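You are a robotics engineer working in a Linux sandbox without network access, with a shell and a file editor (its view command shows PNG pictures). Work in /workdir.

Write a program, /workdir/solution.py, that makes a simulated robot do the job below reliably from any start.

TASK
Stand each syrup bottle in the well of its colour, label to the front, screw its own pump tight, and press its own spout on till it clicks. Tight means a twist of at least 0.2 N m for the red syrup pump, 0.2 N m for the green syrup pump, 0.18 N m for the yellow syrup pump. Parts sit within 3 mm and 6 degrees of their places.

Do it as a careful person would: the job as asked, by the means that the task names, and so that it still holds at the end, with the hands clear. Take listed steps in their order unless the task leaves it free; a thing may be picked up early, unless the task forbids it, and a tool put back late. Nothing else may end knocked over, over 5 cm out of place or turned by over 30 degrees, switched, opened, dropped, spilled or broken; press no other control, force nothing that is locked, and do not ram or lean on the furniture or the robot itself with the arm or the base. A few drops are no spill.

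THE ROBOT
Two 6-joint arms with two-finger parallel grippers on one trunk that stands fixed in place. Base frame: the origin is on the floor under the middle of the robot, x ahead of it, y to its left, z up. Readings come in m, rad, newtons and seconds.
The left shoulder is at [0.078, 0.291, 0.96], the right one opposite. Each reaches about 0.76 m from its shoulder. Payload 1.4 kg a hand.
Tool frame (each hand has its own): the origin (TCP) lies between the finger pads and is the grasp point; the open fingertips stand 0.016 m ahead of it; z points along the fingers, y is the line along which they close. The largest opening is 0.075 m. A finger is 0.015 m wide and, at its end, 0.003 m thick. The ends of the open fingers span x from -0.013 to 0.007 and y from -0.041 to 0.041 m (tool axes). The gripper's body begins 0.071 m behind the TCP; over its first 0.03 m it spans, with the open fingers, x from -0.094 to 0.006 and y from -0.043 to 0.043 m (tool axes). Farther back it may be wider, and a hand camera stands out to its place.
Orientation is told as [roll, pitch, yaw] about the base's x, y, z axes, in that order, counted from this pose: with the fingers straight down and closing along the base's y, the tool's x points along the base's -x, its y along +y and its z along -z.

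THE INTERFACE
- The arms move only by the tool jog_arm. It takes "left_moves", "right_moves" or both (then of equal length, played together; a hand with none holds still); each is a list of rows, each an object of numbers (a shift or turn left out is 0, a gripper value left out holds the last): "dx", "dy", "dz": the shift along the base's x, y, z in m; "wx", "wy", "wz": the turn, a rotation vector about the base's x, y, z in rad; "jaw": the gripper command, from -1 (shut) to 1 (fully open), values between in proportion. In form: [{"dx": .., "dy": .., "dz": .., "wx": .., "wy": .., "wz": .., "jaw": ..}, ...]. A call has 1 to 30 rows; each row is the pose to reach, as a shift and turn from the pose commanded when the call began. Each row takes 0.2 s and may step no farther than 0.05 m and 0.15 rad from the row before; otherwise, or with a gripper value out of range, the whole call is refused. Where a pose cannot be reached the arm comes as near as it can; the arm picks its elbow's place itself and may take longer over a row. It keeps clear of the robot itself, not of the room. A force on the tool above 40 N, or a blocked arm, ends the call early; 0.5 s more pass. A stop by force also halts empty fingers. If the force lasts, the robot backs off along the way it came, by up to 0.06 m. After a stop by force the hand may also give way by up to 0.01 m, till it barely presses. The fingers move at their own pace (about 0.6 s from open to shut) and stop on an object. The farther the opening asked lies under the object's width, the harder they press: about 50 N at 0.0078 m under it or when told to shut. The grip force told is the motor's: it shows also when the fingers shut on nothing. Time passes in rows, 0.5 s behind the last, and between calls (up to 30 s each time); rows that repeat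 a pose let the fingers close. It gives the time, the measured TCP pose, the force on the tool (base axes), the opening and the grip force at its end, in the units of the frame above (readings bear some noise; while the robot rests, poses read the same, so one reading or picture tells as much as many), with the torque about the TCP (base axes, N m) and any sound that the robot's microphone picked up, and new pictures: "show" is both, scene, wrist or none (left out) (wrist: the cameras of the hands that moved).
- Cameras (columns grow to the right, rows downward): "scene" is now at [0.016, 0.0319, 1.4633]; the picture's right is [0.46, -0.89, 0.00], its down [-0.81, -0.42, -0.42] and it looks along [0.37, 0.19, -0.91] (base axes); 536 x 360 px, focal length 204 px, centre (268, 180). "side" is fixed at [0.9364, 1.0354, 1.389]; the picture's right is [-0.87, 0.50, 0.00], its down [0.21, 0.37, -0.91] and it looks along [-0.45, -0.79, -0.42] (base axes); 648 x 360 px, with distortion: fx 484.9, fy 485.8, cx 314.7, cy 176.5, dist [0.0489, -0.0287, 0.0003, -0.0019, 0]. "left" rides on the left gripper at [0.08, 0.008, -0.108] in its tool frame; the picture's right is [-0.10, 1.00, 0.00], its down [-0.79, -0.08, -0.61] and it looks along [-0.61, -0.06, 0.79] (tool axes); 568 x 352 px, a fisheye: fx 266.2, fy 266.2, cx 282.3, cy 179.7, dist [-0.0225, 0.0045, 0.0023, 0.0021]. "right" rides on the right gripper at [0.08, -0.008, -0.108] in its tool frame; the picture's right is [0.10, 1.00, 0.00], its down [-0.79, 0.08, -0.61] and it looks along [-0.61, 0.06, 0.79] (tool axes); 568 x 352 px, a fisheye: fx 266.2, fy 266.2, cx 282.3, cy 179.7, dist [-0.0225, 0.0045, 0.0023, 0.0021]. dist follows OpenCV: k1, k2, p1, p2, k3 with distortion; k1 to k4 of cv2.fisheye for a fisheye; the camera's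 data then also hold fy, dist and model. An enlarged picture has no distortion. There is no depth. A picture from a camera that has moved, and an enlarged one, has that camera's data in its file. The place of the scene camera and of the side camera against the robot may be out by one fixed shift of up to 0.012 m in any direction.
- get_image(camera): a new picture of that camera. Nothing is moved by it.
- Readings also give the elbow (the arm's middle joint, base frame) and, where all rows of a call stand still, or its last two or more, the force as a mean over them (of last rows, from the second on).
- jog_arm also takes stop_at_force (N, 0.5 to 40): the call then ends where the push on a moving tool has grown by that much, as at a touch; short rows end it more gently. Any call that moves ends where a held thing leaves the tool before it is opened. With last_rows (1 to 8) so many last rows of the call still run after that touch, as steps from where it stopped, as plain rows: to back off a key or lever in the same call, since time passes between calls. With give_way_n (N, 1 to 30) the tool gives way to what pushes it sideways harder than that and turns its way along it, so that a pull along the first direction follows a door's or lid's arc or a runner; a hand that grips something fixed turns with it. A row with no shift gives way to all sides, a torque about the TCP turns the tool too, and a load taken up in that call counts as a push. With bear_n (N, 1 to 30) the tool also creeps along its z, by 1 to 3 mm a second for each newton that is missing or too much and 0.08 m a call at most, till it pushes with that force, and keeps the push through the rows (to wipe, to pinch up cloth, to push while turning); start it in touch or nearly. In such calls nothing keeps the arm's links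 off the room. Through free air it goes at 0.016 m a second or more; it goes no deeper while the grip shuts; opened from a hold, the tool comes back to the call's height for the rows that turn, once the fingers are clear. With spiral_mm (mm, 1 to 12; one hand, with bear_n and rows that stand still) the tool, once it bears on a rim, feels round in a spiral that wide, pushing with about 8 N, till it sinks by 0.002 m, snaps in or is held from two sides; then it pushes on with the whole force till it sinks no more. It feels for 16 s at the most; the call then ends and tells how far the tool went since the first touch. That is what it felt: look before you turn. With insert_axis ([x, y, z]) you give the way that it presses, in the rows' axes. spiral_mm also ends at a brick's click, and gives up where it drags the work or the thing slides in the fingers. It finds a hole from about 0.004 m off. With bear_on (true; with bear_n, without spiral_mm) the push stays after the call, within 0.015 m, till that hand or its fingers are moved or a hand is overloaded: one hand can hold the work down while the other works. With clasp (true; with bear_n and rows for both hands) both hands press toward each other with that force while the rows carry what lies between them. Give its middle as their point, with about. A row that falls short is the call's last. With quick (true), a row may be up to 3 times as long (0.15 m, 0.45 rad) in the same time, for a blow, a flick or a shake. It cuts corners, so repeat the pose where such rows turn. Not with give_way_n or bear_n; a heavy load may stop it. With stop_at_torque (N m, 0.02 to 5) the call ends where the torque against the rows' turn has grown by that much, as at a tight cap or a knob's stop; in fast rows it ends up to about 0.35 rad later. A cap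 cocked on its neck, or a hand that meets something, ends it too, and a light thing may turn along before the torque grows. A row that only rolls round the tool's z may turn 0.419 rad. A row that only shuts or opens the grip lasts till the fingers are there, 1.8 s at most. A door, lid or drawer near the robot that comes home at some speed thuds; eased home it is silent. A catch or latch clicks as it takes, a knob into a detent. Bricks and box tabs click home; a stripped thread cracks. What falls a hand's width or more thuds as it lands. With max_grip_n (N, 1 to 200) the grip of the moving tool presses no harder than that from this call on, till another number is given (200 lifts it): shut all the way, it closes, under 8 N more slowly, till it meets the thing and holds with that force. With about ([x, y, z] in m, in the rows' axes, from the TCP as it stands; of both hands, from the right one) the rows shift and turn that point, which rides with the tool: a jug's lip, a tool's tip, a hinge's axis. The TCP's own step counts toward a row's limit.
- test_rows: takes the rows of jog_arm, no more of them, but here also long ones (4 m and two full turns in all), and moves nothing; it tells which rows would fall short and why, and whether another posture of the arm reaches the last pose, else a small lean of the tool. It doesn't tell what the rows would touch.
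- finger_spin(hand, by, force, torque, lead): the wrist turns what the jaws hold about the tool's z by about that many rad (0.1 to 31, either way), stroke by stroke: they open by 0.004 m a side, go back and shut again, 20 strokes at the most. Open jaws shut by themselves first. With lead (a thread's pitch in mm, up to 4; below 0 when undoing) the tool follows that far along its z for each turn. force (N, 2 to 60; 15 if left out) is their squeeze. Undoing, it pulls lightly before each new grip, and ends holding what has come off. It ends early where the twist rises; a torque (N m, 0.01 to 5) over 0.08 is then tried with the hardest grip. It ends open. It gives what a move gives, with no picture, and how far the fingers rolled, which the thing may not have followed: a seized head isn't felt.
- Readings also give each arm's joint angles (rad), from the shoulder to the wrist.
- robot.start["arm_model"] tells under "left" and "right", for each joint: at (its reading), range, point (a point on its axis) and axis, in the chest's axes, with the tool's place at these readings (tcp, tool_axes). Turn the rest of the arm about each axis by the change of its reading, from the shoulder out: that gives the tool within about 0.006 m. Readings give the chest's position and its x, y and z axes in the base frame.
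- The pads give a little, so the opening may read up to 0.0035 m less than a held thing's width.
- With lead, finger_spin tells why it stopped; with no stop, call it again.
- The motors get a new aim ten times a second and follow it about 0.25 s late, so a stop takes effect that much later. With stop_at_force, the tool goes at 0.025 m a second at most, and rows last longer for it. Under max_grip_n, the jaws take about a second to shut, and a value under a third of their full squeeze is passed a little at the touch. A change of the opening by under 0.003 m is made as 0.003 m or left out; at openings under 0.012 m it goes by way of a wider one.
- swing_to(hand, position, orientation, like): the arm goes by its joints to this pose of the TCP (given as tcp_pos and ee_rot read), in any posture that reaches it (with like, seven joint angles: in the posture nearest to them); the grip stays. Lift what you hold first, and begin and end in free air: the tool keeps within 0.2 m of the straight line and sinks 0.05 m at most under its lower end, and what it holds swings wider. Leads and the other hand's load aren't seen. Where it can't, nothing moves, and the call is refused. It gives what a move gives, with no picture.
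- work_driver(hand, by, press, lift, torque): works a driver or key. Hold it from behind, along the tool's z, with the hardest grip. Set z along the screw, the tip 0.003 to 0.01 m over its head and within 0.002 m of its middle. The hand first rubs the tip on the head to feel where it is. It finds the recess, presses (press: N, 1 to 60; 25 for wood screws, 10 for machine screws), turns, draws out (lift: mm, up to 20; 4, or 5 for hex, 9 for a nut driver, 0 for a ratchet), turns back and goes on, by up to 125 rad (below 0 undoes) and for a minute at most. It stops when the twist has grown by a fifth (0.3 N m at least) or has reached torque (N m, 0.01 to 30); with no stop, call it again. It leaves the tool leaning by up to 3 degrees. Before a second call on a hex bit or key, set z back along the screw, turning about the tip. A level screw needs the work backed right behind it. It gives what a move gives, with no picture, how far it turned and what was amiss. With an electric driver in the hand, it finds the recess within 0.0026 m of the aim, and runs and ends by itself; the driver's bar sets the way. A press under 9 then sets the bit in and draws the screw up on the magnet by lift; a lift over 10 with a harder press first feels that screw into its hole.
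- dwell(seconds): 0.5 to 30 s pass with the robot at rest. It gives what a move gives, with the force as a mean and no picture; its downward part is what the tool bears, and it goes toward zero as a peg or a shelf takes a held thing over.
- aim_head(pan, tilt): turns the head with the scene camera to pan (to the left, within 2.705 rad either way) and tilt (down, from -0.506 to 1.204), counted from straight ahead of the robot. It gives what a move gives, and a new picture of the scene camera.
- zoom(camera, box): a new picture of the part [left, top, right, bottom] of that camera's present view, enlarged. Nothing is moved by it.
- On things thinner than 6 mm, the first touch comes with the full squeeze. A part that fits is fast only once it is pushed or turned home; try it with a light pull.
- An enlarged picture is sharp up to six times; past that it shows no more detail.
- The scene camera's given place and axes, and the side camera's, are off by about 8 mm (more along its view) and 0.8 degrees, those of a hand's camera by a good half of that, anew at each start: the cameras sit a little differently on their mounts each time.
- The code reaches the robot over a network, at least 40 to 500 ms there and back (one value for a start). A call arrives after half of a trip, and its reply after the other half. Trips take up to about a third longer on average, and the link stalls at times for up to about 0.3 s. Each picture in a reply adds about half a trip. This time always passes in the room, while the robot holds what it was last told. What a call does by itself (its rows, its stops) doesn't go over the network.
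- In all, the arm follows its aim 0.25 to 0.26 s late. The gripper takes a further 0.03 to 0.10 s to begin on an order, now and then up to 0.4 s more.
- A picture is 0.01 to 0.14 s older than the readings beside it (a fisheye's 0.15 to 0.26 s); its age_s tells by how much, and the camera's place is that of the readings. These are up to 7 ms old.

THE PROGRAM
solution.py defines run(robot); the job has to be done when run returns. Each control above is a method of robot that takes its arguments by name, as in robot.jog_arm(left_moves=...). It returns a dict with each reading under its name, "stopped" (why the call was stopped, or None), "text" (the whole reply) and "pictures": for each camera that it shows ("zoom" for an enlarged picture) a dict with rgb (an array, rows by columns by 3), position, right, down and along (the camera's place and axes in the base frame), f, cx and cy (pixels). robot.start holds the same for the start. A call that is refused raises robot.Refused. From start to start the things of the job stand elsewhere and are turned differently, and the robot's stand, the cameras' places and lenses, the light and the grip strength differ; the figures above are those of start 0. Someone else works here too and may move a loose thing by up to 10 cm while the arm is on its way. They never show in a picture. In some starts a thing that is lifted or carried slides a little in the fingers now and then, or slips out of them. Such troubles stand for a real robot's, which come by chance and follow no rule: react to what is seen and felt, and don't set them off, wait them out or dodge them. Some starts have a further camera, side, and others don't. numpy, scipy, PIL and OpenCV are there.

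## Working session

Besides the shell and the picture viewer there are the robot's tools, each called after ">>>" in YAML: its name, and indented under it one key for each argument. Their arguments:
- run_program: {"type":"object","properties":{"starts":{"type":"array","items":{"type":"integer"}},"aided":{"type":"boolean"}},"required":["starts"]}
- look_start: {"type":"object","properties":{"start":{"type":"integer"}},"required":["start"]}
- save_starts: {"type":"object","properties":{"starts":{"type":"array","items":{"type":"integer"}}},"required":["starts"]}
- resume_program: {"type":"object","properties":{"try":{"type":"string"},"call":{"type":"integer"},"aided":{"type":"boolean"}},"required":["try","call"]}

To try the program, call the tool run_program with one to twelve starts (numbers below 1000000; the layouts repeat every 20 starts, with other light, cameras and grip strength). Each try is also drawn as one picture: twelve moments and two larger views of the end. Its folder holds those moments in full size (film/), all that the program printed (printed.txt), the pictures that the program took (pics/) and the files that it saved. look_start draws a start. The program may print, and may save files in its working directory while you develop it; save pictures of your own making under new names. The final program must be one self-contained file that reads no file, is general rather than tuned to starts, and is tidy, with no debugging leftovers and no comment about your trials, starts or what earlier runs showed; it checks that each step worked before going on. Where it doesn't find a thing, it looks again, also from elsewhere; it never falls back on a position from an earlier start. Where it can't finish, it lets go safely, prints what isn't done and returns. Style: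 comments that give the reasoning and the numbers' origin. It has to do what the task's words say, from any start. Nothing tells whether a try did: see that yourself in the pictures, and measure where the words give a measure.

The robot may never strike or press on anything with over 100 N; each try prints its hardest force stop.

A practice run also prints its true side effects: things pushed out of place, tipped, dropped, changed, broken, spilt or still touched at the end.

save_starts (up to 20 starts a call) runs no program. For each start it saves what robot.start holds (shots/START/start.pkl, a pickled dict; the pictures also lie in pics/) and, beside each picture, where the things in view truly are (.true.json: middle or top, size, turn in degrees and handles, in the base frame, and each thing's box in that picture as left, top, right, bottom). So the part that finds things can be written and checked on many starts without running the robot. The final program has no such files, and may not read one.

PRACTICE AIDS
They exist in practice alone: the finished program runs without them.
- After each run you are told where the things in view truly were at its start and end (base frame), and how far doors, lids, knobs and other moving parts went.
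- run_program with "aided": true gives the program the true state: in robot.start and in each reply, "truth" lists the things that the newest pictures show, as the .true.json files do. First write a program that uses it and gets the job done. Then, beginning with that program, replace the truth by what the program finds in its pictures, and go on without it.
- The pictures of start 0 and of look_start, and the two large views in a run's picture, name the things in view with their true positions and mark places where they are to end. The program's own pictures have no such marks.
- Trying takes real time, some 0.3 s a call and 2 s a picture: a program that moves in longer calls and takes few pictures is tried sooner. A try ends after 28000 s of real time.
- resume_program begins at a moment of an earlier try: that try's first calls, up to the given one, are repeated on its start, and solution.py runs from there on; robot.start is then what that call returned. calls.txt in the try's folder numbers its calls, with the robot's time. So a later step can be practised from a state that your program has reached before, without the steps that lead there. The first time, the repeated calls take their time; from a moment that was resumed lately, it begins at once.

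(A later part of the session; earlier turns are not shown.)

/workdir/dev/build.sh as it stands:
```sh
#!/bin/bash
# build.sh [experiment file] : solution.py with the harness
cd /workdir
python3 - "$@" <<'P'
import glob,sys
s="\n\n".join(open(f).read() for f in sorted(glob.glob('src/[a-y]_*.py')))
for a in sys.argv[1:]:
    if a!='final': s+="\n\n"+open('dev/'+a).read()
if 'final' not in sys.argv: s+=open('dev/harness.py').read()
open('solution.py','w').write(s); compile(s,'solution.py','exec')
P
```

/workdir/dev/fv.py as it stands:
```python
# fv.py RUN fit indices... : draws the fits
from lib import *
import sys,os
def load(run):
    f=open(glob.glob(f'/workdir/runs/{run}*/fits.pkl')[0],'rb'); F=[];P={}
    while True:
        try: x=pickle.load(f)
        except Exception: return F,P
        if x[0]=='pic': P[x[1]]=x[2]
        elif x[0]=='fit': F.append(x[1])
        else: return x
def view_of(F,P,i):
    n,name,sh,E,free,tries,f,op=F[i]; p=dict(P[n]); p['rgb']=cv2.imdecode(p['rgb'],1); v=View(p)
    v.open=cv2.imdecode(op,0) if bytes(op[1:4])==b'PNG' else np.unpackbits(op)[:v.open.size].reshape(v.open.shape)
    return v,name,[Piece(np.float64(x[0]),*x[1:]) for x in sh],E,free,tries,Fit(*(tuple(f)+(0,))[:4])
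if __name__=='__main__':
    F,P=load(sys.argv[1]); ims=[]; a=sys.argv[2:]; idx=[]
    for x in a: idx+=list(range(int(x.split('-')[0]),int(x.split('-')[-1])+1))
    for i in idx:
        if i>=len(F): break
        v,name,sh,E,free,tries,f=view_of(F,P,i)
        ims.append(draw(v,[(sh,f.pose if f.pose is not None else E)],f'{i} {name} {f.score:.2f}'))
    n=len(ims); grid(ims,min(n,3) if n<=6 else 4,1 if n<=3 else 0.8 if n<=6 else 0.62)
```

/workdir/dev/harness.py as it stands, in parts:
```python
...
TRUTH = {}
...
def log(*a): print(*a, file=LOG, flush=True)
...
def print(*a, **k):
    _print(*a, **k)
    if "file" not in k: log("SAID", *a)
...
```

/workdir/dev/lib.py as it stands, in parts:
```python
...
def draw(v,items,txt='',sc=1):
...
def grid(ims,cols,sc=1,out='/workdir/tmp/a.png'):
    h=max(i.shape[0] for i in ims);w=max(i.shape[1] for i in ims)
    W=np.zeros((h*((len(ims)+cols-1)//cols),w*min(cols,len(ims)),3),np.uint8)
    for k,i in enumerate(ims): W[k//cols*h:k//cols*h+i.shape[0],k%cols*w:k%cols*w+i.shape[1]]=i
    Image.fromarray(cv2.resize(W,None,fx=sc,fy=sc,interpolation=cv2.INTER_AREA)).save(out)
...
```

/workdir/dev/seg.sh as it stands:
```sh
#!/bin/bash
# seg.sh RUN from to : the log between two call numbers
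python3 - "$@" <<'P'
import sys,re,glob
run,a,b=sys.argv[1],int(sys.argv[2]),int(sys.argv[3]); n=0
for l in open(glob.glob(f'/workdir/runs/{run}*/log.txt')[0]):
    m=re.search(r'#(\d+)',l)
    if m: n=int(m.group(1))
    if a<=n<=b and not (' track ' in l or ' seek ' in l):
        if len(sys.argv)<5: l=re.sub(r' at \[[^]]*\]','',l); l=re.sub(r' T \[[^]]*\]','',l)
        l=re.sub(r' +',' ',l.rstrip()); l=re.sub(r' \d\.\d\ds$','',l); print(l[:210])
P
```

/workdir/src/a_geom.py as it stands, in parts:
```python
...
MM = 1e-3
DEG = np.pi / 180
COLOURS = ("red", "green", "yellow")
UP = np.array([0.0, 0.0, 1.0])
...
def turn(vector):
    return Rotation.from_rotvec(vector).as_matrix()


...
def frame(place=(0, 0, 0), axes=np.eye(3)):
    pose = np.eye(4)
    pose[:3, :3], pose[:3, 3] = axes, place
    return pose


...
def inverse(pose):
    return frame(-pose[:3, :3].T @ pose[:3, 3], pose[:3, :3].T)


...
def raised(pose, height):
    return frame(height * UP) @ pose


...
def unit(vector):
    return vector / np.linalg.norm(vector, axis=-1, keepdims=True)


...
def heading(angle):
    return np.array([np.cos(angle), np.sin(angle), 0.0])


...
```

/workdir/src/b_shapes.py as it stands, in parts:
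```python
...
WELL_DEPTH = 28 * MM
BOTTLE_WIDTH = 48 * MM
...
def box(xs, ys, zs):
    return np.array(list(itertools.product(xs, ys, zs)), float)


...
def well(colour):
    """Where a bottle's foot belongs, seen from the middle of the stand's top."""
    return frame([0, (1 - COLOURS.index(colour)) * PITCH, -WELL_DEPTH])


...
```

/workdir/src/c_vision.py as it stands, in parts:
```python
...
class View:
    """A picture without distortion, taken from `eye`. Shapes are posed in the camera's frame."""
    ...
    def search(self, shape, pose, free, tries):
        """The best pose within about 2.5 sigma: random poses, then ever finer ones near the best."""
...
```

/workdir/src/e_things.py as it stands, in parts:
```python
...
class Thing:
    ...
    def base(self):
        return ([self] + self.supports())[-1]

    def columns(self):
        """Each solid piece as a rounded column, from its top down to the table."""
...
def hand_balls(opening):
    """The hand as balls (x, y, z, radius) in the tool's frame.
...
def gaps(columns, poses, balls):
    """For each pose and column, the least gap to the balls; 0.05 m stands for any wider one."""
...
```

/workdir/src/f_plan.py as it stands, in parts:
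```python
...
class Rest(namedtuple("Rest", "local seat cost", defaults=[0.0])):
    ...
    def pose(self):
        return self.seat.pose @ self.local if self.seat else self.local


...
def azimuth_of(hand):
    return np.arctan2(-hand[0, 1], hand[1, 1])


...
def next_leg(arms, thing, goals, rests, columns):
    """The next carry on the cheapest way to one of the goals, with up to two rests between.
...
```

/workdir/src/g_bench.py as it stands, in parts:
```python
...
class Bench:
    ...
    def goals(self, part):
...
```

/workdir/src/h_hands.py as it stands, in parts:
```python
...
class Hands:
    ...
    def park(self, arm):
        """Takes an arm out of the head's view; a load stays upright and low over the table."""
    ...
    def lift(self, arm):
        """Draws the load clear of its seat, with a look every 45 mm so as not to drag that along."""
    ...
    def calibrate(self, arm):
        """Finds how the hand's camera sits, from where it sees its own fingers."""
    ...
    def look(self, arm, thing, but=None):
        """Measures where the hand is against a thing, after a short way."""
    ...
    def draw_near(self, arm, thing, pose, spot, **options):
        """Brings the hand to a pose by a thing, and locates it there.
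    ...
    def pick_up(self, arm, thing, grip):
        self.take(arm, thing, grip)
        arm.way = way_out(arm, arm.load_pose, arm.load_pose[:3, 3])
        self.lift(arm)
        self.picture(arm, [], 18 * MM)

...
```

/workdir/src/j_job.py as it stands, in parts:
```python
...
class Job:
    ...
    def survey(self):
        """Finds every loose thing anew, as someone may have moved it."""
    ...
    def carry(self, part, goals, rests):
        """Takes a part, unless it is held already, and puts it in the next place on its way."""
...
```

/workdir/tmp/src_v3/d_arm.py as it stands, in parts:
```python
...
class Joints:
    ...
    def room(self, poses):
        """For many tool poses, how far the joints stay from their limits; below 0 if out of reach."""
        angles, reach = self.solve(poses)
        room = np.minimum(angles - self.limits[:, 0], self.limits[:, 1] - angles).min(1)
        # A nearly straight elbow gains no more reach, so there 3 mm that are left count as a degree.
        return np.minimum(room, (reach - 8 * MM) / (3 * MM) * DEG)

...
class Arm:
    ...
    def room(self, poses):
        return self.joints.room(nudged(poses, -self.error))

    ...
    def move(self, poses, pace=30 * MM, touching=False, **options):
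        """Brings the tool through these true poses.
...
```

```bash
cd /workdir; dev/seg.sh 037_start58 32 67 | grep -v "try_out\|check_load" | cut -c1-175 | head -90
```

```text
 fit76 #32 check_ the red bottle f458 score 0.77 shown 1.00 m 0.55 d [-0.01 0.34 0.83] [-1.03 -0.6 -0.2 ]
STEP into_well #32 the red bottle to the stand [550.73 25.78 739. ] left az -31 tilt 31
 #33 t88 l n26 to [ -43.75 -271.96 40.09] [ 12.1 -0.56 -117.03] w47.5 F [-0.9, 0.1, -0.3]
 fit81 #34 check_ the red bottle f306 score 0.72 shown 1.00 m 0.48 d [ 0.03 -0.71 0.41] [ 0.01 -0.03 -0.01]
 fit111 #34 first_look the stand f306 score 0.97 shown 0.34 m 0.98 d [-4.21 12.01 4.51] [2.31 1.27 0.23]
 #35 t100 l n16 to [111.26 -66.14 -17.33] [-0.72 -3.09 0.12] w47.5 F [0.1, 0.2, 0.1]
 fit112 #36 check_ the red bottle f350 score 0.65 shown 1.00 m 0.45 d [-0.05 0.97 -0.18] [-0.16 0.01 -0.19]
 fit142 #36 look the stand f350 score 1.00 shown 0.42 m 0.99 d [ 0.09 -0.13 -0.03] [0.65 0.39 0.45]
 #37 t110 l n5 to [-0.53 1.41 -5.47] [-0.03 -1.23 0.71] {'stop_at_force': 12} w47.5 F [0.3, -1.1, -0.9]
 fit143 #38 check_ the red bottle f350 score 0.73 shown 1.00 m 0.49 d [ 0.04 -0.98 -0.17] [ 0.45 0.03 -0.1 ]
 fit173 #38 look the stand f350 score 1.00 shown 0.40 m 0.99 d [1.4 0.45 1.03] [-0.16 -0.35 -0.14]
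OFF the red bottle [18.4 7.2 51.95] [ 3.28 -12.69 -0.41] F [ 0.3 -1.1 -0.9]
 #39 t120 l n6 to [ 1.6 -1.74 -7.49] [-0.24 0.18 0.35] {'stop_at_force': 12} w47.5 F [-1.4, 0.6, 1.0]
 fit174 #40 check_ the red bottle f350 score 0.72 shown 1.00 m 0.50 d [ 0.02 -0.26 0.12] [ 0.13 0.01 -0.06]
 fit204 #40 look the stand f350 score 1.00 shown 0.41 m 0.99 d [ 0.67 -0.39 -0.8 ] [-0.09 -0.06 -0.01]
OFF the red bottle [21.38 5.86 49.43] [ 3.08 -13.27 -0.37] F [-1.4 0.6 1. ]
 #41 t130 l n8 to [-9.33 -3.02 -9.45] [-0.07 0.45 0.35] {'stop_at_force': 12} w47.5 F [0.7, -0.8, -0.5]
 fit205 #42 check_ the red bottle f349 score 0.69 shown 1.00 m 0.48 d [-0.02 -0.1 0.19] [-0.14 -0. 0.05]
 fit235 #42 look the stand f349 score 1.00 shown 0.42 m 0.98 d [1.37 0.44 1.35] [ 0.11 0.25 -0.07]
OFF the red bottle [10.48 5.71 33.82] [ 3.26 -12.22 -0.12] F [ 0.7 -0.8 -0.5]
 #43 t143 l n18 to [-17.55 -6.5 -6.04] [-0.12 -0.43 0.08] {'stop_at_force': 12} w47.5 F [1.5, -0.9, -0.8]
 #44 t145 l n8 to [ 0. 0. -6.] [0. 0. 0.] {'stop_at_force': 12} w47.5 F [0.5, -0.2, 0.3]
 #45 t150 l n20 to [ 9.88 2.37 -7.26] [-1.52 6.83 0.11] {'stop_at_force': 12} w47.5 F [-3.8, 2.4, 5.5]
 #46 t155 l n17 to [13.7 3.28 -8.91] [-1.31 5.86 0.09] {'stop_at_force': 12} w47.5 F [-4.1, 2.6, 13.8]
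 #47 t158 l n10 to [ 0. 0. -9.] [-0. -0. 0.] {'stop_at_force': 12} w47.5 F [-6.6, 5.1, 23.9]
 fit236 #48 check_ the red bottle f346 score 0.66 shown 1.00 m 0.50 d [-0.06 0.73 -0.21] [-0.46 -0.09 0.08]
 fit241 #48 look the stand f346 score 1.00 shown 0.49 m 0.96 d [-2.09 -1.33 -7.29] [-0.35 -0. -0.25]
OFF the red bottle [12.02 -8.28 27.91] [-1.24 -2.49 0.71] F [-6.6 5.1 23.9]
 #49 t162 l n11 to [ 8.12 -4.41 69.99] [-1.28 -2.61 0.27] w47.5 F [-0.9, -0.5, -0.6]
 #50 t167 l n17 to [ -7.95 4.11 -17.56] [-11.34 -0.36 -1.4 ] {'stop_at_force': 12} w47.5 F [0.2, -0.8, -1.2]
 fit242 #51 check_ the red bottle f299 score 0.74 shown 1.00 m 0.53 d [-0.09 -0.53 0.07] [ 0.17 -0.01 0.03]
 fit247 #51 look the stand f299 score 1.00 shown 0.49 m 0.97 d [-0.92 3.22 4.44] [ 0.93 -0.05 0.32]
OFF the red bottle [ 3.05 -16.51 49.31] [-11.44 -2.69 0.28] F [ 0.2 -0.8 -1.2]
 #52 t171 l n5 to [ 1.91 -0.87 -4.66] [-0.93 -0.39 -0.13] {'stop_at_force': 12} w47.5 F [0.8, 0.1, -1.0]
 fit248 #53 check_ the red bottle f299 score 0.72 shown 1.00 m 0.53 d [-0.01 -0.03 0.16] [-0.1 -0. -0.04]
 fit253 #53 look the stand f299 score 1.00 shown 0.50 m 0.98 d [ 0.07 -0.23 -0.75] [ 0. -0.01 0.06]
OFF the red bottle [ 5.93 -18.46 49.05] [-12.26 -3.12 0.08] F [ 0.8 0.1 -1. ]
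 #54 t176 l n8 to [-2.55 8.7 -9.72] [-0.28 0.05 -0.06] {'stop_at_force': 12} w47.5 F [1.5, -1.0, -1.3]
 fit254 #55 check_ the red bottle f299 score 0.75 shown 1.00 m 0.59 d [ 0. 0.01 -0.14] [ 0.05 -0.01 -0.04]
 fit259 #55 look the stand f299 score 1.00 shown 0.53 m 0.98 d [0.24 0.16 0.84] [ 0.07 0.03 -0.03]
OFF the red bottle [ 2.9 -10.34 35.86] [-12.68 -2.86 0.5 ] F [ 1.5 -1. -1.3]
 #56 t182 l n17 to [-4.59 16.83 -7.59] [ 0.07 -0.12 -0.36] {'stop_at_force': 12} w47.5 F [1.9, -2.1, -1.1]
 #57 t184 l n8 to [ 0. 0. -6.] [0. 0. 0.] {'stop_at_force': 12} w47.5 F [-0.4, -1.4, -0.9]
 #58 t189 l n20 to [ 2.37 -9.89 -7.28] [6.85 1.42 0.34] {'stop_at_force': 12} w47.5 F [-2.0, 1.2, 5.1]
 #59 t193 l n17 to [ 3.29 -13.71 -8.93] [5.87 1.22 0.29] {'stop_at_force': 12} w47.5 F [-0.3, -0.3, 5.7] stopped in row 15 (left hand): the force on the tool changed by as muc
 fit260 #60 check_ the red bottle f346 score 0.61 shown 1.00 m 0.48 d [-0. 0.71 -0.1 ] [-0.43 -0.09 0.12]
SLID #60 the red bottle [ 0.1 -0.41 16.42] [4.23 0.24 0.15]
 fit265 #60 look the stand f346 score 1.00 shown 0.65 m 0.89 d [ 0.42 -1.01 -0.39] [-0.44 -0.15 -0.38]
OFF the red bottle [14.6 -7.18 44.9 ] [-4.52 -6.43 0.9 ] F [-0.3 -0.3 5.7]
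 #61 t198 l n9 to [ 0.43 0.21 45.43] [-0. -0.01 0.03] w47.5 F [-0.3, -0.3, -2.0]
 #62 t202 l n15 to [ -1.45 3.8 -33.38] [ 7.38 -6.46 0.01] {'stop_at_force': 12} w47.5 F [2.4, -2.2, -0.5]
 fit266 #63 check_ the red bottle f306 score 0.47 shown 1.00 m 0.56 d [ 0.02 -0.54 -0.06] [ 0.54 -0.31 -0.04]
SAID the red bottle is not seen in the fingers
STEP set_down #63 the red bottle to None [370. 0. 730.] left az -60 tilt 27
 #64 t208 l n13 to [-193.25 -8.99 21.17] [ 2.29 12.35 -28.11] w47.5 F [0.1, -1.8, -1.5]
 fit271 #65 check_ the red bottle f427 score 0.45 shown 1.00 m 0.49 d [ 0.04 0.42 -4.12] [-0.97 -0.17 0.11]
SAID the red bottle is not seen in the fingers
STEP set_down #65 the red bottle to None [370. 0. 730.] left az -60 tilt 27
 #66 t218 l n7 to [-2.31 0.3 -1.29] [-0.15 0.94 -0.39] w47.5 F [0.1, -0.4, -0.3]
 fit301 #67 check_ the red bottle f427 score 0.47 shown 1.00 m 0.42 d [-0.03 -0.14 -3.98] [-0.41 -0.34 -0.03]
SLID #67 the red bottle [ 0.03 -0.26 -16.7 ] [-4.23 -0.09 -0.08]
```

```bash
cd /workdir/dev; cat > fv2.py <<'P'
# fv2.py RUN a+b c+d ... : several fits of one picture drawn together
from fv import *
F,P=load(sys.argv[1]); ims=[]
for a in sys.argv[2:]:
    items=[]
    for i in map(int,a.split('+')):
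        v,name,sh,E,free,tries,f=view_of(F,P,i); items.append((sh,f.pose if f.pose is not None else E))
    v.open[:]=1; ims.append(draw(v,items,f'{a} {f.score:.2f}'))
n=len(ims); grid(ims,min(n,3) if n<=6 else 4,1 if n<=3 else 0.9 if n<=6 else 0.7)
P
python3 fv2.py 037_start58 76 205+235 236+241 254+259 260+265 266
```

```text
(no output)
```

View /workdir/tmp/a.png

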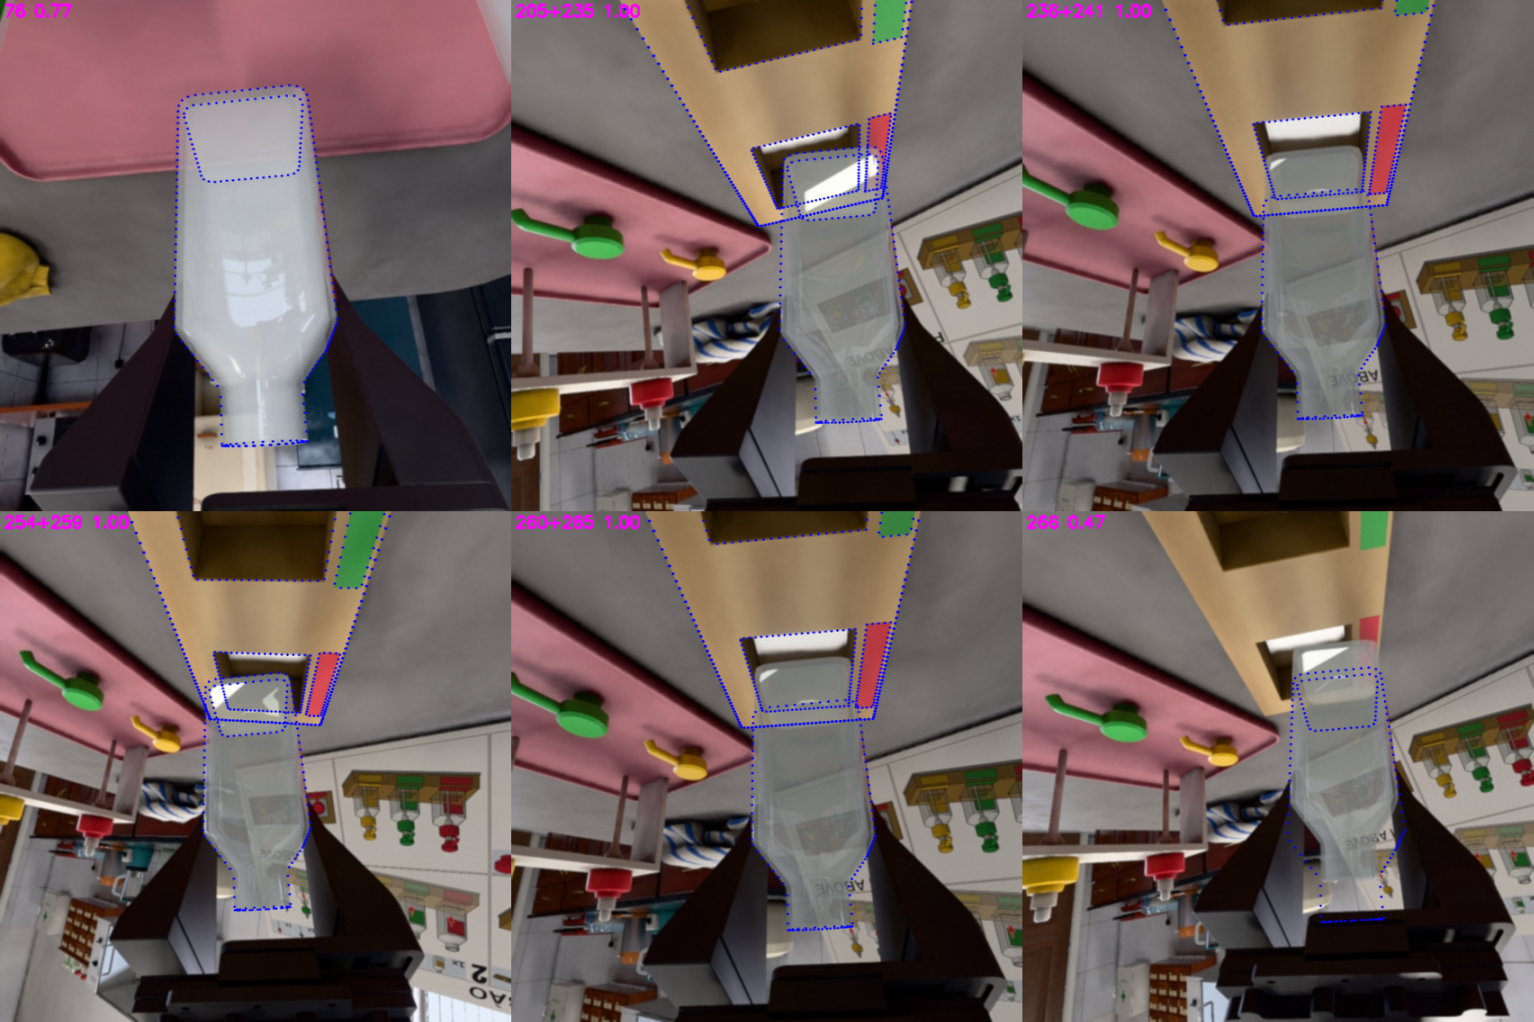

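```bash
cd /workdir; dev/seg.sh 037_start58 37 59 x | grep "^ #" | sed 's/{.stop_at_force.: 12}//' | cut -c1-150; echo; dev/seg.sh 037_start58 183 222 x | grep -v "try_out\|check_load" | sed 's/{.stop_at_force.: 12}//' | cut -c1-150
```

```text
 #37 t110 l n5 to [-0.53 1.41 -5.47] [-0.03 -1.23 0.71]  at [555.9 15.3 872.2] w47.5 F [0.3, -1.1, -0.9] T [0.02, 0.02, 0.04]
 #39 t120 l n6 to [ 1.6 -1.74 -7.49] [-0.24 0.18 0.35]  at [558. 14.1 868.2] w47.5 F [-1.4, 0.6, 1.0] T [0.01, 0.06, -0.01]
 #41 t130 l n8 to [-9.33 -3.02 -9.45] [-0.07 0.45 0.35]  at [548.2 11.8 854.2] w47.5 F [0.7, -0.8, -0.5] T [-0.01, 0.01, -0.01]
 #43 t143 l n18 to [-17.55 -6.5 -6.04] [-0.12 -0.43 0.08]  at [534.1 6.1 849.2] w47.5 F [1.5, -0.9, -0.8] T [0.05, -0.03, -0.03]
 #44 t145 l n8 to [ 0. 0. -6.] [0. 0. 0.]  at [533.8 6.2 846.7] w47.5 F [0.5, -0.2, 0.3] T [0.01, 0.03, -0.03]
 #45 t150 l n20 to [ 9.88 2.37 -7.26] [-1.52 6.83 0.11]  at [547.1 7.3 846.8] w47.5 F [-3.8, 2.4, 5.5] T [-0.05, -0.01, -0.05]
 #46 t155 l n17 to [13.7 3.28 -8.91] [-1.31 5.86 0.09]  at [561.8 7.3 845.1] w47.5 F [-4.1, 2.6, 13.8] T [-0.11, 0.27, -0.08]
 #47 t158 l n10 to [ 0. 0. -9.] [-0. -0. 0.]  at [562.2 6.4 842.7] w47.5 F [-6.6, 5.1, 23.9] T [-0.09, 0.51, -0.13]
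 #49 t162 l n11 to [ 8.12 -4.41 69.99] [-1.28 -2.61 0.27] at [566.4 5. 887.6] w47.5 F [-0.9, -0.5, -0.6] T [-0.01, 0.02, -0.06]
 #50 t167 l n17 to [ -7.95 4.11 -17.56] [-11.34 -0.36 -1.4 ]  at [555.5 11.7 868.4] w47.5 F [0.2, -0.8, -1.2] T [0.04, 0.03, 0.02]
 #52 t171 l n5 to [ 1.91 -0.87 -4.66] [-0.93 -0.39 -0.13]  at [557.5 10.9 867. ] w47.5 F [0.8, 0.1, -1.0] T [0.0, -0.01, 0.0]
 #54 t176 l n8 to [-2.55 8.7 -9.72] [-0.28 0.05 -0.06]  at [555.3 19.6 854.6] w47.5 F [1.5, -1.0, -1.3] T [0.02, 0.02, 0.02]
 #56 t182 l n17 to [-4.59 16.83 -7.59] [ 0.07 -0.12 -0.36]  at [551.2 33.7 848.8] w47.5 F [1.9, -2.1, -1.1] T [-0.01, 0.03, 0.02]
 #57 t184 l n8 to [ 0. 0. -6.] [0. 0. 0.]  at [550.6 33.4 845.7] w47.5 F [-0.4, -1.4, -0.9] T [-0.01, 0.05, 0.02]
 #58 t189 l n20 to [ 2.37 -9.89 -7.28] [6.85 1.42 0.34]  at [556.5 20.2 845.7] w47.5 F [-2.0, 1.2, 5.1] T [0.06, 0.01, 0.03]
 #59 t193 l n17 to [ 3.29 -13.71 -8.93] [5.87 1.22 0.29]  at [562.3 10. 847.6] w47.5 F [-0.3, -0.3, 5.7] T [0.12, 0.0, 0.05] stopped in row 15 (left h

 fit437 #183 check_ the red bottle f425 score 0.62 shown 1.00 m 0.44 d [ 0.97 -0.07 0.64] [-0.08 -1.32 -0.34]
STEP into_well #183 the red bottle to the stand [551.23 26.06 739. ] right az 58 tilt 40
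 #184 t518 r n11 to [ 89.54 -129.4 83.18] [ -0.07 -16.53 27.99] at [ 459.9 -132.2 941. ] w47.5 F [-0.4, 0.2, -1.7] T [0.02, -0.01, -0.06]
 fit467 #185 check_ the red bottle f353 score 0.71 shown 1.00 m 0.46 d [0.37 0.05 0.42] [ 0.02 -0.2 -0.03]
 fit497 #185 first_look the stand f353 score 0.83 shown 0.68 m 0.80 d [10.73 3.42 -3.45] [ 0.42 -1.46 -0.07]
 #186 t531 r n21 to [ 82.8 127. -76.28] [-1.37 0.51 0.2 ] at [540.2 -4.2 867.7] w47.5 F [-0.3, 0.3, 0.0] T [-0.04, 0.04, 0.02]
 fit498 #187 check_ the red bottle f366 score 0.75 shown 1.00 m 0.46 d [-0.62 -0.04 -3.14] [-0.06 -2.88 -0.08]
SLID #187 the red bottle [-0.37 -0.05 -3.12] [-0.06 -2.88 -0.08]
 fit528 #187 look the stand f366 score 0.67 shown 0.53 m 0.72 d [-2.29 -1.53 1.25] [-0.23 -0.22 -0.27]
 #188 t541 r n9 to [11.85 18.58 19.31] [ 0.03 0.24 -1.2 ] at [554. 15.4 888.5] w47.5 F [-1.0, -1.5, -0.1] T [0.0, -0.02, -0.01]
 #189 t543 r n6 to [-1.73 -1.52 -5.27] [ 2.28 -1.19 0.1 ]  at [550.8 11.6 875.5] w47.5 F [0.1, 0.5, -1.1] T [-0.03, 0.02, -0.01]
 fit529 #190 check_ the red bottle f373 score 0.73 shown 1.00 m 0.47 d [-0.28 -0.01 -0.22] [ 0.06 -0.13 -0.01]
 fit559 #190 look the stand f373 score 0.73 shown 0.40 m 0.80 d [-0.08 0.9 2.54] [-0.27 0.35 0.21]
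OFF the red bottle [17.24 1.13 47.64] [ 1.48 -11.85 -0.55] F [ 0.1 0.5 -1.1]
 #191 t553 r n5 to [ 1.68 0.73 -4.99] [ 1.2 -0.62 0.6 ]  at [554. 12.8 876.3] w47.5 F [0.2, -0.3, 0.5] T [-0.02, 0.03, -0.01]
 fit560 #192 check_ the red bottle f373 score 0.73 shown 1.00 m 0.47 d [-0.09 -0.02 0.07] [ 0.03 -0.18 0.05]
 fit590 #192 look the stand f373 score 1.00 shown 0.39 m 0.79 d [ 0.62 0.43 -1.57] [-0.02 -0.14 -0.01]
OFF the red bottle [21.75 5.05 50.34] [ 2.81 -12.93 -0.11] F [ 0.2 -0.3 0.5]
 #193 t564 r n9 to [ -9.69 -2.89 -11.28] [0.14 0.2 0.16]  at [542.5 8.8 858.6] w47.5 F [1.3, 0.4, -1.3] T [0.0, 0.03, 0.01]
 fit591 #194 check_ the red bottle f373 score 0.75 shown 1.00 m 0.48 d [0.16 0.03 0.16] [-0.04 -0.07 -0.14]
 fit621 #194 look the stand f373 score 0.70 shown 0.50 m 0.77 d [-0.83 -2.15 1.84] [-0.04 0.21 0.3 ]
OFF the red bottle [10.26 -1.76 31.07] [ 2.35 -12.17 -0.39] F [ 1.3 0.4 -1.3]
 #195 t576 r n17 to [-17.1 -1. -4.71] [ 0.45 -0.4 0.49]  at [528.8 9.4 858.3] w47.5 F [2.0, 0.5, -0.2] T [0.02, -0.06, 0.03]
 #196 t579 r n8 to [ 0. 0. -6.] [0. 0. 0.]  at [528.3 9.4 856.5] w47.5 F [0.1, -1.0, 1.3] T [-0.05, -0.03, 0.02]
 #197 t584 r n20 to [10.26 2.5 -6.88] [-1.6 6.79 0.53]  at [540.5 14. 853.4] w47.5 F [-1.2, -2.8, 3.3] T [0.01, 0.05, 0.04]
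 #198 t588 r n17 to [14.06 3.43 -8.63] [-1.37 5.82 0.46]  at [556.7 21. 852.8] w47.5 F [-4.8, -2.7, 10.2] T [-0.16, 0.03, -0.05]
 #199 t591 r n10 to [ 0. 0. -9.] [ 0. -0. -0.]  at [557.8 24.8 850.8] w47.5 F [-4.9, -4.3, 16.5] T [-0.37, 0.15, -0.1]
 fit622 #200 check_ the red bottle f370 score 0.58 shown 1.00 m 0.35 d [ 0.21 -0.05 0.18] [ 0.02 0.08 -0.07]
SAID the red bottle is not seen in the fingers
 #201 t600 r n11 to [ 7.86 10.8 70.65] [ 3.82 -2.4 1.08] at [560.8 26.4 896.1] w47.5 F [0.7, -0.2, -1.4] T [-0.03, -0.05, 0.0]
STEP into_well #201 the red bottle to the stand [551.23 26.06 739. ] right az 58 tilt 44
 #202 t604 r n14 to [-102.18 -162.56 54.85] [ -0.69 -10.15 -2.41] at [ 455.5 -136.9 951.2] w47.5 F [1.0, 0.6, -0.3] T [-0.02, 0.02, -0.05]
 fit652 #203 check_ the red bottle f360 score 0.69 shown 1.00 m 0.45 d [-0.12 -0.06 -1.06] [ 0.05 -1.36 -0.1 ]
 fit682 #203 first_look the stand f360 score 0.84 shown 0.66 m 0.80 d [ 3.17 4.01 -5.25] [ 0.52 -0.4 -0.11]
 #204 t618 r n22 to [ 86.53 131.22 -83.38] [-1.05 -0.75 0.19] at [542.1 -4.7 872.5] w47.5 F [-0.4, -0.7, -0.5] T [-0.02, 0.04, 0.04]
 fit683 #205 check_ the red bottle f377 score 0.67 shown 1.00 m 0.46 d [0.89 0.06 1.64] [ 0.05 -1.07 0.12]
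 fit713 #205 look the stand f377 score 0.67 shown 0.52 m 0.73 d [-1.82 -3.22 2.29] [-0.4 0.05 0.07]
 #206 t630 r n9 to [ 9.22 19.24 17.96] [-0.06 0.64 -0.4 ] at [553.6 15.3 892.4] w47.5 F [-0.7, -0.4, -0.4] T [0.01, 0.01, -0.02]
 #207 t632 r n7 to [-1.13 -0.31 -9.15] [ 1.59 -0.36 0.03]  at [551.5 12.5 881.3] w47.5 F [0.7, 0.2, -0.4] T [-0.04, 0.0, -0.03]
 fit714 #208 check_ the red bottle f370 score 0.70 shown 1.00 m 0.49 d [-0.07 -0.06 0.08] [ 0.06 -0.12 0.04]
 fit744 #208 look the stand f370 score 0.75 shown 0.37 m 0.79 d [0.49 1.69 0.54] [-0.2 0.06 -0.06]
OFF the red bottle [17.99 2.52 55.84] [ 1.77 -12.36 -0.03] F [ 0.7 0.2 -0.4]
 #209 t644 r n7 to [ 1.46 -0.13 -11.35] [ 0.98 -0.15 0.12]  at [552.8 13.1 869.2] w47.5 F [0.1, 0.0, -0.4] T [-0.03, 0.04, -0.03]
 fit745 #210 check_ the red bottle f369 score 0.67 shown 1.00 m 0.48 d [ 0.04 0.07 -0.03] [-0.08 -0.07 0.01]
 fit775 #210 look the stand f369 score 0.71 shown 0.38 m 0.77 d [ 0.11 0.74 -0.19] [ 0.13 0.06 -0.05]
OFF the red bottle [19.22 5.03 43.65] [ 2.71 -12.18 -0.15] F [ 0.1 0. -0.4]
 #211 t654 r n7 to [-8.38 -2.73 -6.17] [ 0.17 -0.39 0.17]  at [543.7 9.5 856.8] w47.5 F [1.7, 0.3, -1.2] T [-0.06, 0.0, -0.01]
 fit776 #212 check_ the red bottle f369 score 0.70 shown 1.00 m 0.50 d [ 0. -0. -0.] [ 0.04 -0.05 -0.1 ]
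 fit781 #212 look the stand f369 score 0.72 shown 0.48 m 0.77 d [-0.78 -1.26 1.04] [ 0.18 0.26 -0.06]
OFF the red bottle [10.1 -0.15 29.71] [ 2.56 -11.7 -0.05] F [ 1.7 0.3 -1.2]
 #213 t661 r n17 to [-17.46 -2.45 -4.08] [ 0.4 -0.76 0.13]  at [528.9 9.1 856.3] w47.5 F [2.6, 0.9, -1.2] T [-0.04, -0.03, 0.01]
 #214 t664 r n8 to [ 0. 0. -6.] [0. 0. 0.]  at [528.4 9. 854.3] w47.5 F [1.2, -0.4, 0.2] T [-0.08, -0.02, 0.03]
 #215 t669 r n20 to [10.16 2.48 -6.94] [-1.59 6.8 0.49]  at [540.2 13. 852.9] w47.5 F [-2.5, -2.6, 5.0] T [0.01, 0.05, 0.01]
 #216 t673 r n17 to [13.97 3.41 -8.67] [-1.36 5.83 0.42]  at [557. 22.1 852.5] w47.5 F [-4.7, -2.8, 9.1] T [-0.06, 0.18, -0.03]
 #217 t676 r n9 to [ 0. 0. -9.] [ 0. 0. -0.]  at [557.7 25.3 850.8] w47.5 F [-5.8, -3.1, 15.7] T [-0.28, 0.28, -0.07]
 fit782 #218 check_ the red bottle f368 score 0.57 shown 1.00 m 0.34 d [-0.9 0.02 0.23] [-0.12 -0.17 -0.07]
SLID #218 the red bottle [ -0.08 -0.13 -23.11] [-0.31 -0.46 -0.16]
 fit812 #218 look the stand f368 score 0.68 shown 0.37 m 0.76 d [ 0.24 -1.19 -5.22] [-0.04 -0.93 -0.1 ]
OFF the red bottle [13.05 20.76 4.83] [ 4.73 -2.45 1.41] F [-5.8 -3.1 15.7]
 #219 t684 r n3 to [0. 0. 0.] [0. 0. 0.] at [553.2 18. 833.8] w64.5 F [-0.6, -0.4, 0.6] T [0.03, -0.01, 0.01]
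 #220 t687 r n10 to [-32.28 -53.7 68.54] [ 1.79 -0.91 0.32] at [522. -37.6 895.8] w64.5 F [1.6, 0.2, -0.9] T [-0.02, 0.03, -0.02]
 fit813 #221 look the stand f452 score 0.62 shown 0.83 m 0.62 d [0.31 2.61 4.4 ] [ 0.31 0.27 -0.22]
 fit814 #222 look the red bottle f746 score 0.27 shown 1.00 m 0.23 d [-0.47 2.16 3.14] [-0.02 0.04 1.74]
SAID the red bottle is not where it was
```

```bash
cd /workdir/dev; cat > wells.py <<'P'
import sys,re,glob,numpy as np
np.set_printoptions(precision=0,suppress=True,linewidth=200)
for f in sorted(sum([glob.glob(f'/workdir/runs/{r}*/log.txt') for r in sys.argv[1:]],[])):
    txt=open(f).read()
    for blk in re.split(r'\n(?=STEP)',txt):
        if not blk.startswith('STEP into_well'): continue
        L=blk.split('\n'); m=re.search(r'the (\w+) bottle.*\[(.*)\] (\w+) az (\S+) tilt (\d+)',L[0]); p=np.array(m[2].split(),float)
        r=np.hypot(p[0]-60,p[1]-(291 if m[3]=='left' else -291)); out=[]; run=[]
        for l in L:
            if l.startswith('  #') and 'stop_at_force' in l: run.append(np.array(eval(re.search(r'F (\[.*?\])',l)[1])))
            elif l.startswith('OFF'):
                if len(run)>=2: out.append('Fz'+str(np.array(run)[:,2])+' z%.0f'%float(re.search(r'\[(.*?)\]',l)[1].split()[2]))
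                run=[]
            elif l.startswith('  #'): run=[]
        print(f.split('/')[3][:3]+f.split('start')[1][:-8].rjust(5),m[1][0],m[3][0],'r%.0f'%r,'t'+m[5],' | '.join(' '.join(o.split()) for o in out))
P
python3 wells.py 035 036 037 | sort -k5,5 -t' ' | awk '{print}' | sort -t r -k1,1 | sort -k4,4 -k5,5 | cut -c1-140
```

```text
035   71 r l r291 t18 Fz[0. 4.] z33 | Fz[ 0. 1. 0. -1. 6.] z1
037   41 y l r323 t21 Fz[ 1. 1. -1. -1. 4.] z1
035   61 y l r336 t21 Fz[-0. 1. -0. -0. 4.] z1
035   71 g l r364 t20 Fz[-2. 0. 2. -2. 4.] z0
035   66 r l r369 t31 Fz[-1. 2. -0. -0. 5.] z1
037   46 r l r386 t30 Fz[-1. 2. -0. -1. 0.] z1
037   58 y l r388 t21 Fz[-1. 1. -1. -0. 8.] z-0
035   78 y l r393 t21 Fz[-1. 0. 5.] z27 | Fz[-0. 6. 2.] z28 | Fz[ 5. 2. 0. -1. 7.] z5
037   49 y l r393 t30 Fz[-1. 1. -0. 1. 10.] z1
035   67 r l r394 t31 Fz[-0. 0. 0. -0. 3.] z1
035   68 r l r396 t20 Fz[ 1. 1. 0. -1. 4.] z0
037   47 r l r398 t30 Fz[-0. 2. 0. 0. 8.] z1
037   55 r l r402 t10 Fz[-2. -0. -0. -1. 9.] z0
037   57 r l r404 t22 Fz[ 0. 1. 0. -1. -0.] z2
037   50 r l r406 t31 Fz[ 0. 2. -1. 0. 6.] z1
037   41 g l r407 t20 Fz[ 0. 0. 1. -1. 3.] z1
037   49 g l r408 t21 Fz[-0. 0. -1. -1. 6.] z1
035   77 r l r411 t9 Fz[ 0. -0. 3. -0. 3.] z0
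035   61 g l r420 t21 Fz[-0. 1. 2. 0. 11.] z1
037   50 g l r429 t21 Fz[ 1. 2. 0. -0. 5.] z0
037   57 g l r433 t30 Fz[-1. 0. 0. 0. 2.] z1
037   57 g l r433 t31 
035   66 g l r436 t31 Fz[ 0. 1. -0. -0. 1.] z1
035   68 g l r438 t20 Fz[-1. 1. -0. 0. 1.] z1
037   55 g l r438 t34 Fz[-1. 1. -0. 0. 11.] z1
037   49 r l r439 t31 Fz[ 0. -0. 0. 0. 5.] z1
035   71 y l r442 t30 Fz[1. 2. 0. 0. 8.] z14 | Fz[25. 26. 25. 23. 22.] z48 | Fz[ 4. 10. 8. 9. 9.] z11
035   71 y l r442 t31 
035   71 y l r442 t31 Fz[-1. 3. 3. 5. 7.] z6
035   77 g l r447 t30 Fz[-2. 1. 2. -0. 4.] z1
035   67 g l r449 t31 Fz[-1. 1. -1. -0. -0.] z3
035   74 g l r451 t21 Fz[-0. 1. 0. -1. 9.] z1
035   74 r l r453 t10 Fz[-1. 1. -1. 1. 8.] z1
037   46 g l r453 t20 Fz[-1. 1. 1. -1. 0.] z2
035   64 r l r454 t31 Fz[-1. 0. -0. -0. 6.] z1
037   47 g l r455 t31 Fz[-1. 0. -0. 1. 0.] z3
037   52 y l r458 t31 Fz[-1. 1. 0. 0. 11.] z1
037   44 r l r460 t30 Fz[-1. 0. 1. 0. 7.] z1
037   52 g l r461 t22 Fz[-1. 1. -0. 0. 8.] z1
035   74 y l r466 t31 Fz[-1. 1. 1. -1. 7.] z1
037   50 y l r466 t30 Fz[ 1. 1. 0. -0. 4.] z1
037   58 g l r473 t28 Fz[-1. 1. 0. 1. 3.] z1
035   64 g l r474 t21 Fz[-1. 1. 0. 0. 5.] z1
037   57 y l r476 t21 Fz[-1. 0. -2. -0. -0.] z2
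035   78 g l r478 t30 Fz[-1. 0. -0. 0. 1.] z-4
035   78 g l r478 t31 Fz[14. 7.] z46 | Fz[30. 29. 27. 15.] z52
037   52 r l r479 t31 Fz[-1. 0. 6.] z28 | Fz[ 2. 0. -1. 0. 5.] z2
037   44 g l r480 t20 Fz[ 0. 1. -1. -1. 3.] z1
035   62 g l r482 t20 Fz[ 1. 0. 0. -1. 7.] z0
037   79 y l r484 t31 Fz[-1. 2. 0. -1. 6.] z0
035   62 y l r486 t31 Fz[-1. 1. 0. -1. 6.] z1
037   42 g l r487 t21 Fz[-1. 0. 1. -0. 6.] z1
037   55 y l r487 t21 Fz[-1. 1. 0. -0. 10.] z0
035   68 y l r490 t20 Fz[-2. 0. 0. 0. 0.] z2
035   68 y l r490 t31 
035   68 y l r490 t31 
035   68 y l r490 t32 Fz[4. 2. 5.] z27 | Fz[-1. 0. 7. 6.] z32 | Fz[-0. 0. 1. 3. 9.] z2
036   65 y l r490 t31 Fz[-2. 1. -1. -0. 6.] z0
035   63 y l r491 t31 Fz[-1. 2. -0. -0. 6.] z-0
035   65 y l r491 t31 Fz[-0. 1. 0. 1. 4.] z1
035   62 r l r492 t30 Fz[ 0. 0. 1. -0. 8.] z1
037   41 r l r492 t31 Fz[-1. 0. -0. -0. 9.] z1
037   42 y l r493 t31 Fz[-0. 1. 0. 1. 5.] z1
035   77 y l r496 t20 Fz[-2. 0. -1. -1. -0.] z2
037   42 r l r496 t31 Fz[-1. 0. 0. 0. 11.] z1
035   61 r l r504 t30 Fz[-1. 1. -0. -0. 4.] z1
035   64 y l r507 t31 Fz[0. 1. 0. 0. 5.] z1
035   63 g l r509 t32 Fz[ 0. 1. 0. -1. 11.] z0
035   66 y l r509 t31 Fz[-1. 1. 0. -0. 0.] z3
037   79 g l r511 t31 Fz[-1. -0. -0. -0. 5.] z0
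035   65 g l r512 t31 Fz[ 1. 1. 0. -1. 4.] z1
036   65 g l r512 t31 Fz[0. 2. 0. 0. 9.] z1
035   67 y l r513 t31 Fz[-0. 0. -1. 0. 1.] z4
037   44 y l r513 t29 Fz[-1. -1. 0. 0. 4.] z1
037   47 y l r518 t31 Fz[-0. -0. -0. 0. 1.] z5
037   46 y l r525 t41 Fz[-1. 1. -1. -1. -0.] z5
035   63 r l r539 t31 Fz[-1. 2. 0. 0. 5.] z1
035   65 r l r547 t31 Fz[2. 2. 1. 0. 4.] z1
036   65 r l r547 t31 Fz[ 1. 2. -1. -1. 2.] z1
037   79 r l r549 t30 Fz[-2. 0. 4.] z27 | Fz[0. 0. 0. 0. 4.] z1
037   58 r l r558 t31 Fz[-1. 0. 6. 14. 24.] z28 | Fz[-1. -1. 5. 6.] z45
035   78 r r r558 t40 Fz[-2. 1. -0. 0. 0.] z6
036   78 r r r558 t40 
036   78 r r r558 t40 
037   58 r r r585 t40 
037   58 r r r585 t44 Fz[-1. 0. 5. 9. 16.] z5
```

```bash
cd /workdir/dev; cat > x21.py <<'P'
def experiment(robot):
    job = Job(robot); hands, bench = job.hands, job.bench
    hands.calibrate(hands.arms[0]); hands.park(hands.arms[0]); hands.park(hands.arms[1])
    job.wide = View(robot.aim_head(pan=0.2, tilt=1.0)["pictures"]["scene"]); job.survey()
    stand = bench.stand; arm = hands.arms[0]
    for colour in sorted(COLOURS, key=lambda c: -np.linalg.norm((stand.pose @ well(c))[:2, 3] - arm.base[:2])):
        bottle = bench.parts["bottle", colour]
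        try: leg = next_leg([arm], bottle, bench.goals(bottle), [], bench.columns(bottle)); break
        except Setback: pass
    hands.pick_up(arm, bottle, leg.grip); rest = leg.rest
    def hand(corner, lean, inset, depth):
        foot = corner * BOTTLE_WIDTH / 2
        leaning = turn(lean * DEG * unit(np.cross(UP, corner)))
        return (rest.pose @ frame(foot - corner * inset * MM + (WELL_DEPTH - depth * MM) * UP, leaning) @ frame(-foot) @ inverse(arm.hold))
    def ease(corner):
        poses = np.array([hand(corner, 13, -3, 6), hand(corner, 13, 15, -28)])
        gap = gaps(hands.bench.columns(), poses, hand_balls(arm.opening)).min()
        return (min(arm.room(poses).min() / (10 * DEG), gap / (10 * MM), 1) - 0.1 * corner @ heading(azimuth_of(inverse(arm.hold))))
    corners = sorted(box((-1, 1), (-1, 1), (0,)), key=ease, reverse=True)
    corners = corners[:1] + [corner for corner in corners[1:] if ease(corner) > 0.3]
    hands.draw_near(arm, stand, hand(corners[0], 13, 15, -28), raised(rest.pose, WELL_DEPTH)[:3, 3])
    V = {"A": ([(13, 3.5, 1), (13, -4, 7)], [(13, -4, 13)], [(6, -4, 18)], [(0, 0, 24)], [(0, 0, 33)]),
         "B": ([(13, 3.5, 1), (13, -8, 6)], [(13, -8, 14)], [(6, -8, 19)], [(1, -4, 24)], [(0, 0, 33)]),
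         "C": ([(13, 3.5, 2), (13, -11, 6)], [(13, -11, 14)], [(6, -11, 19)], [(1, -6, 24)], [(0, 0, 33)])}
    def where(corner):
        c = carry(inverse(rest.pose) @ arm.load_pose, corner * BOTTLE_WIDTH / 2)
        return np.r_[(BOTTLE_WIDTH / 2 - c[:2] * corner[:2]), WELL_DEPTH - c[2]] / MM
    r = np.linalg.norm(rest.pose[:2, 3] - arm.base[:2])
    for ci, corner in enumerate(corners[:3]):
        for name in V:
            s0 = np.array(TRUTH["syrup stand"]["centre"])
            for station in ((13, 15, -22), (13, 15, -10), (13, 8.5, -3)):
                arm.move([hand(corner, *station)], 3 * MM, stop_at_force=12); hands.look(arm, stand)
            bottle.seat = stand; txt = str(where(corner).round(0)); F = []; hold = arm.hold
            for k, stages in enumerate(V[name]):
                stop = arm.move([hand(corner, *stage) for stage in stages], 1.5 * MM, True, stop_at_force=12)
                F.append("%.0f/%.0f" % (np.hypot(*arm.force[:2]), arm.force[2]))
                if k == 1 or stop or k == 4:
                    error = arm.error
                    with contextlib.suppress(Setback): hands.look(arm, stand)
                    arm.hold = hold; txt += str(where(corner).round(0)); arm.error = error
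                if stop: break
            t = TRUTH[f"{colour} syrup bottle"]
            log("RES", "r%.0f" % (r * 1e3), ci, "%.1f" % (corner @ heading(azimuth_of(inverse(arm.hold)))), name, "IN" if t["centre"][2] < 0.807 else "OUT", " ".join(txt.split()), " ".join(F), ((np.array(TRUTH["syrup stand"]["centre"]) - s0)[:2] * 1e3).round(0))
            hands.lift(arm)
P
./build.sh x21.py
```

```text
(no output)
```

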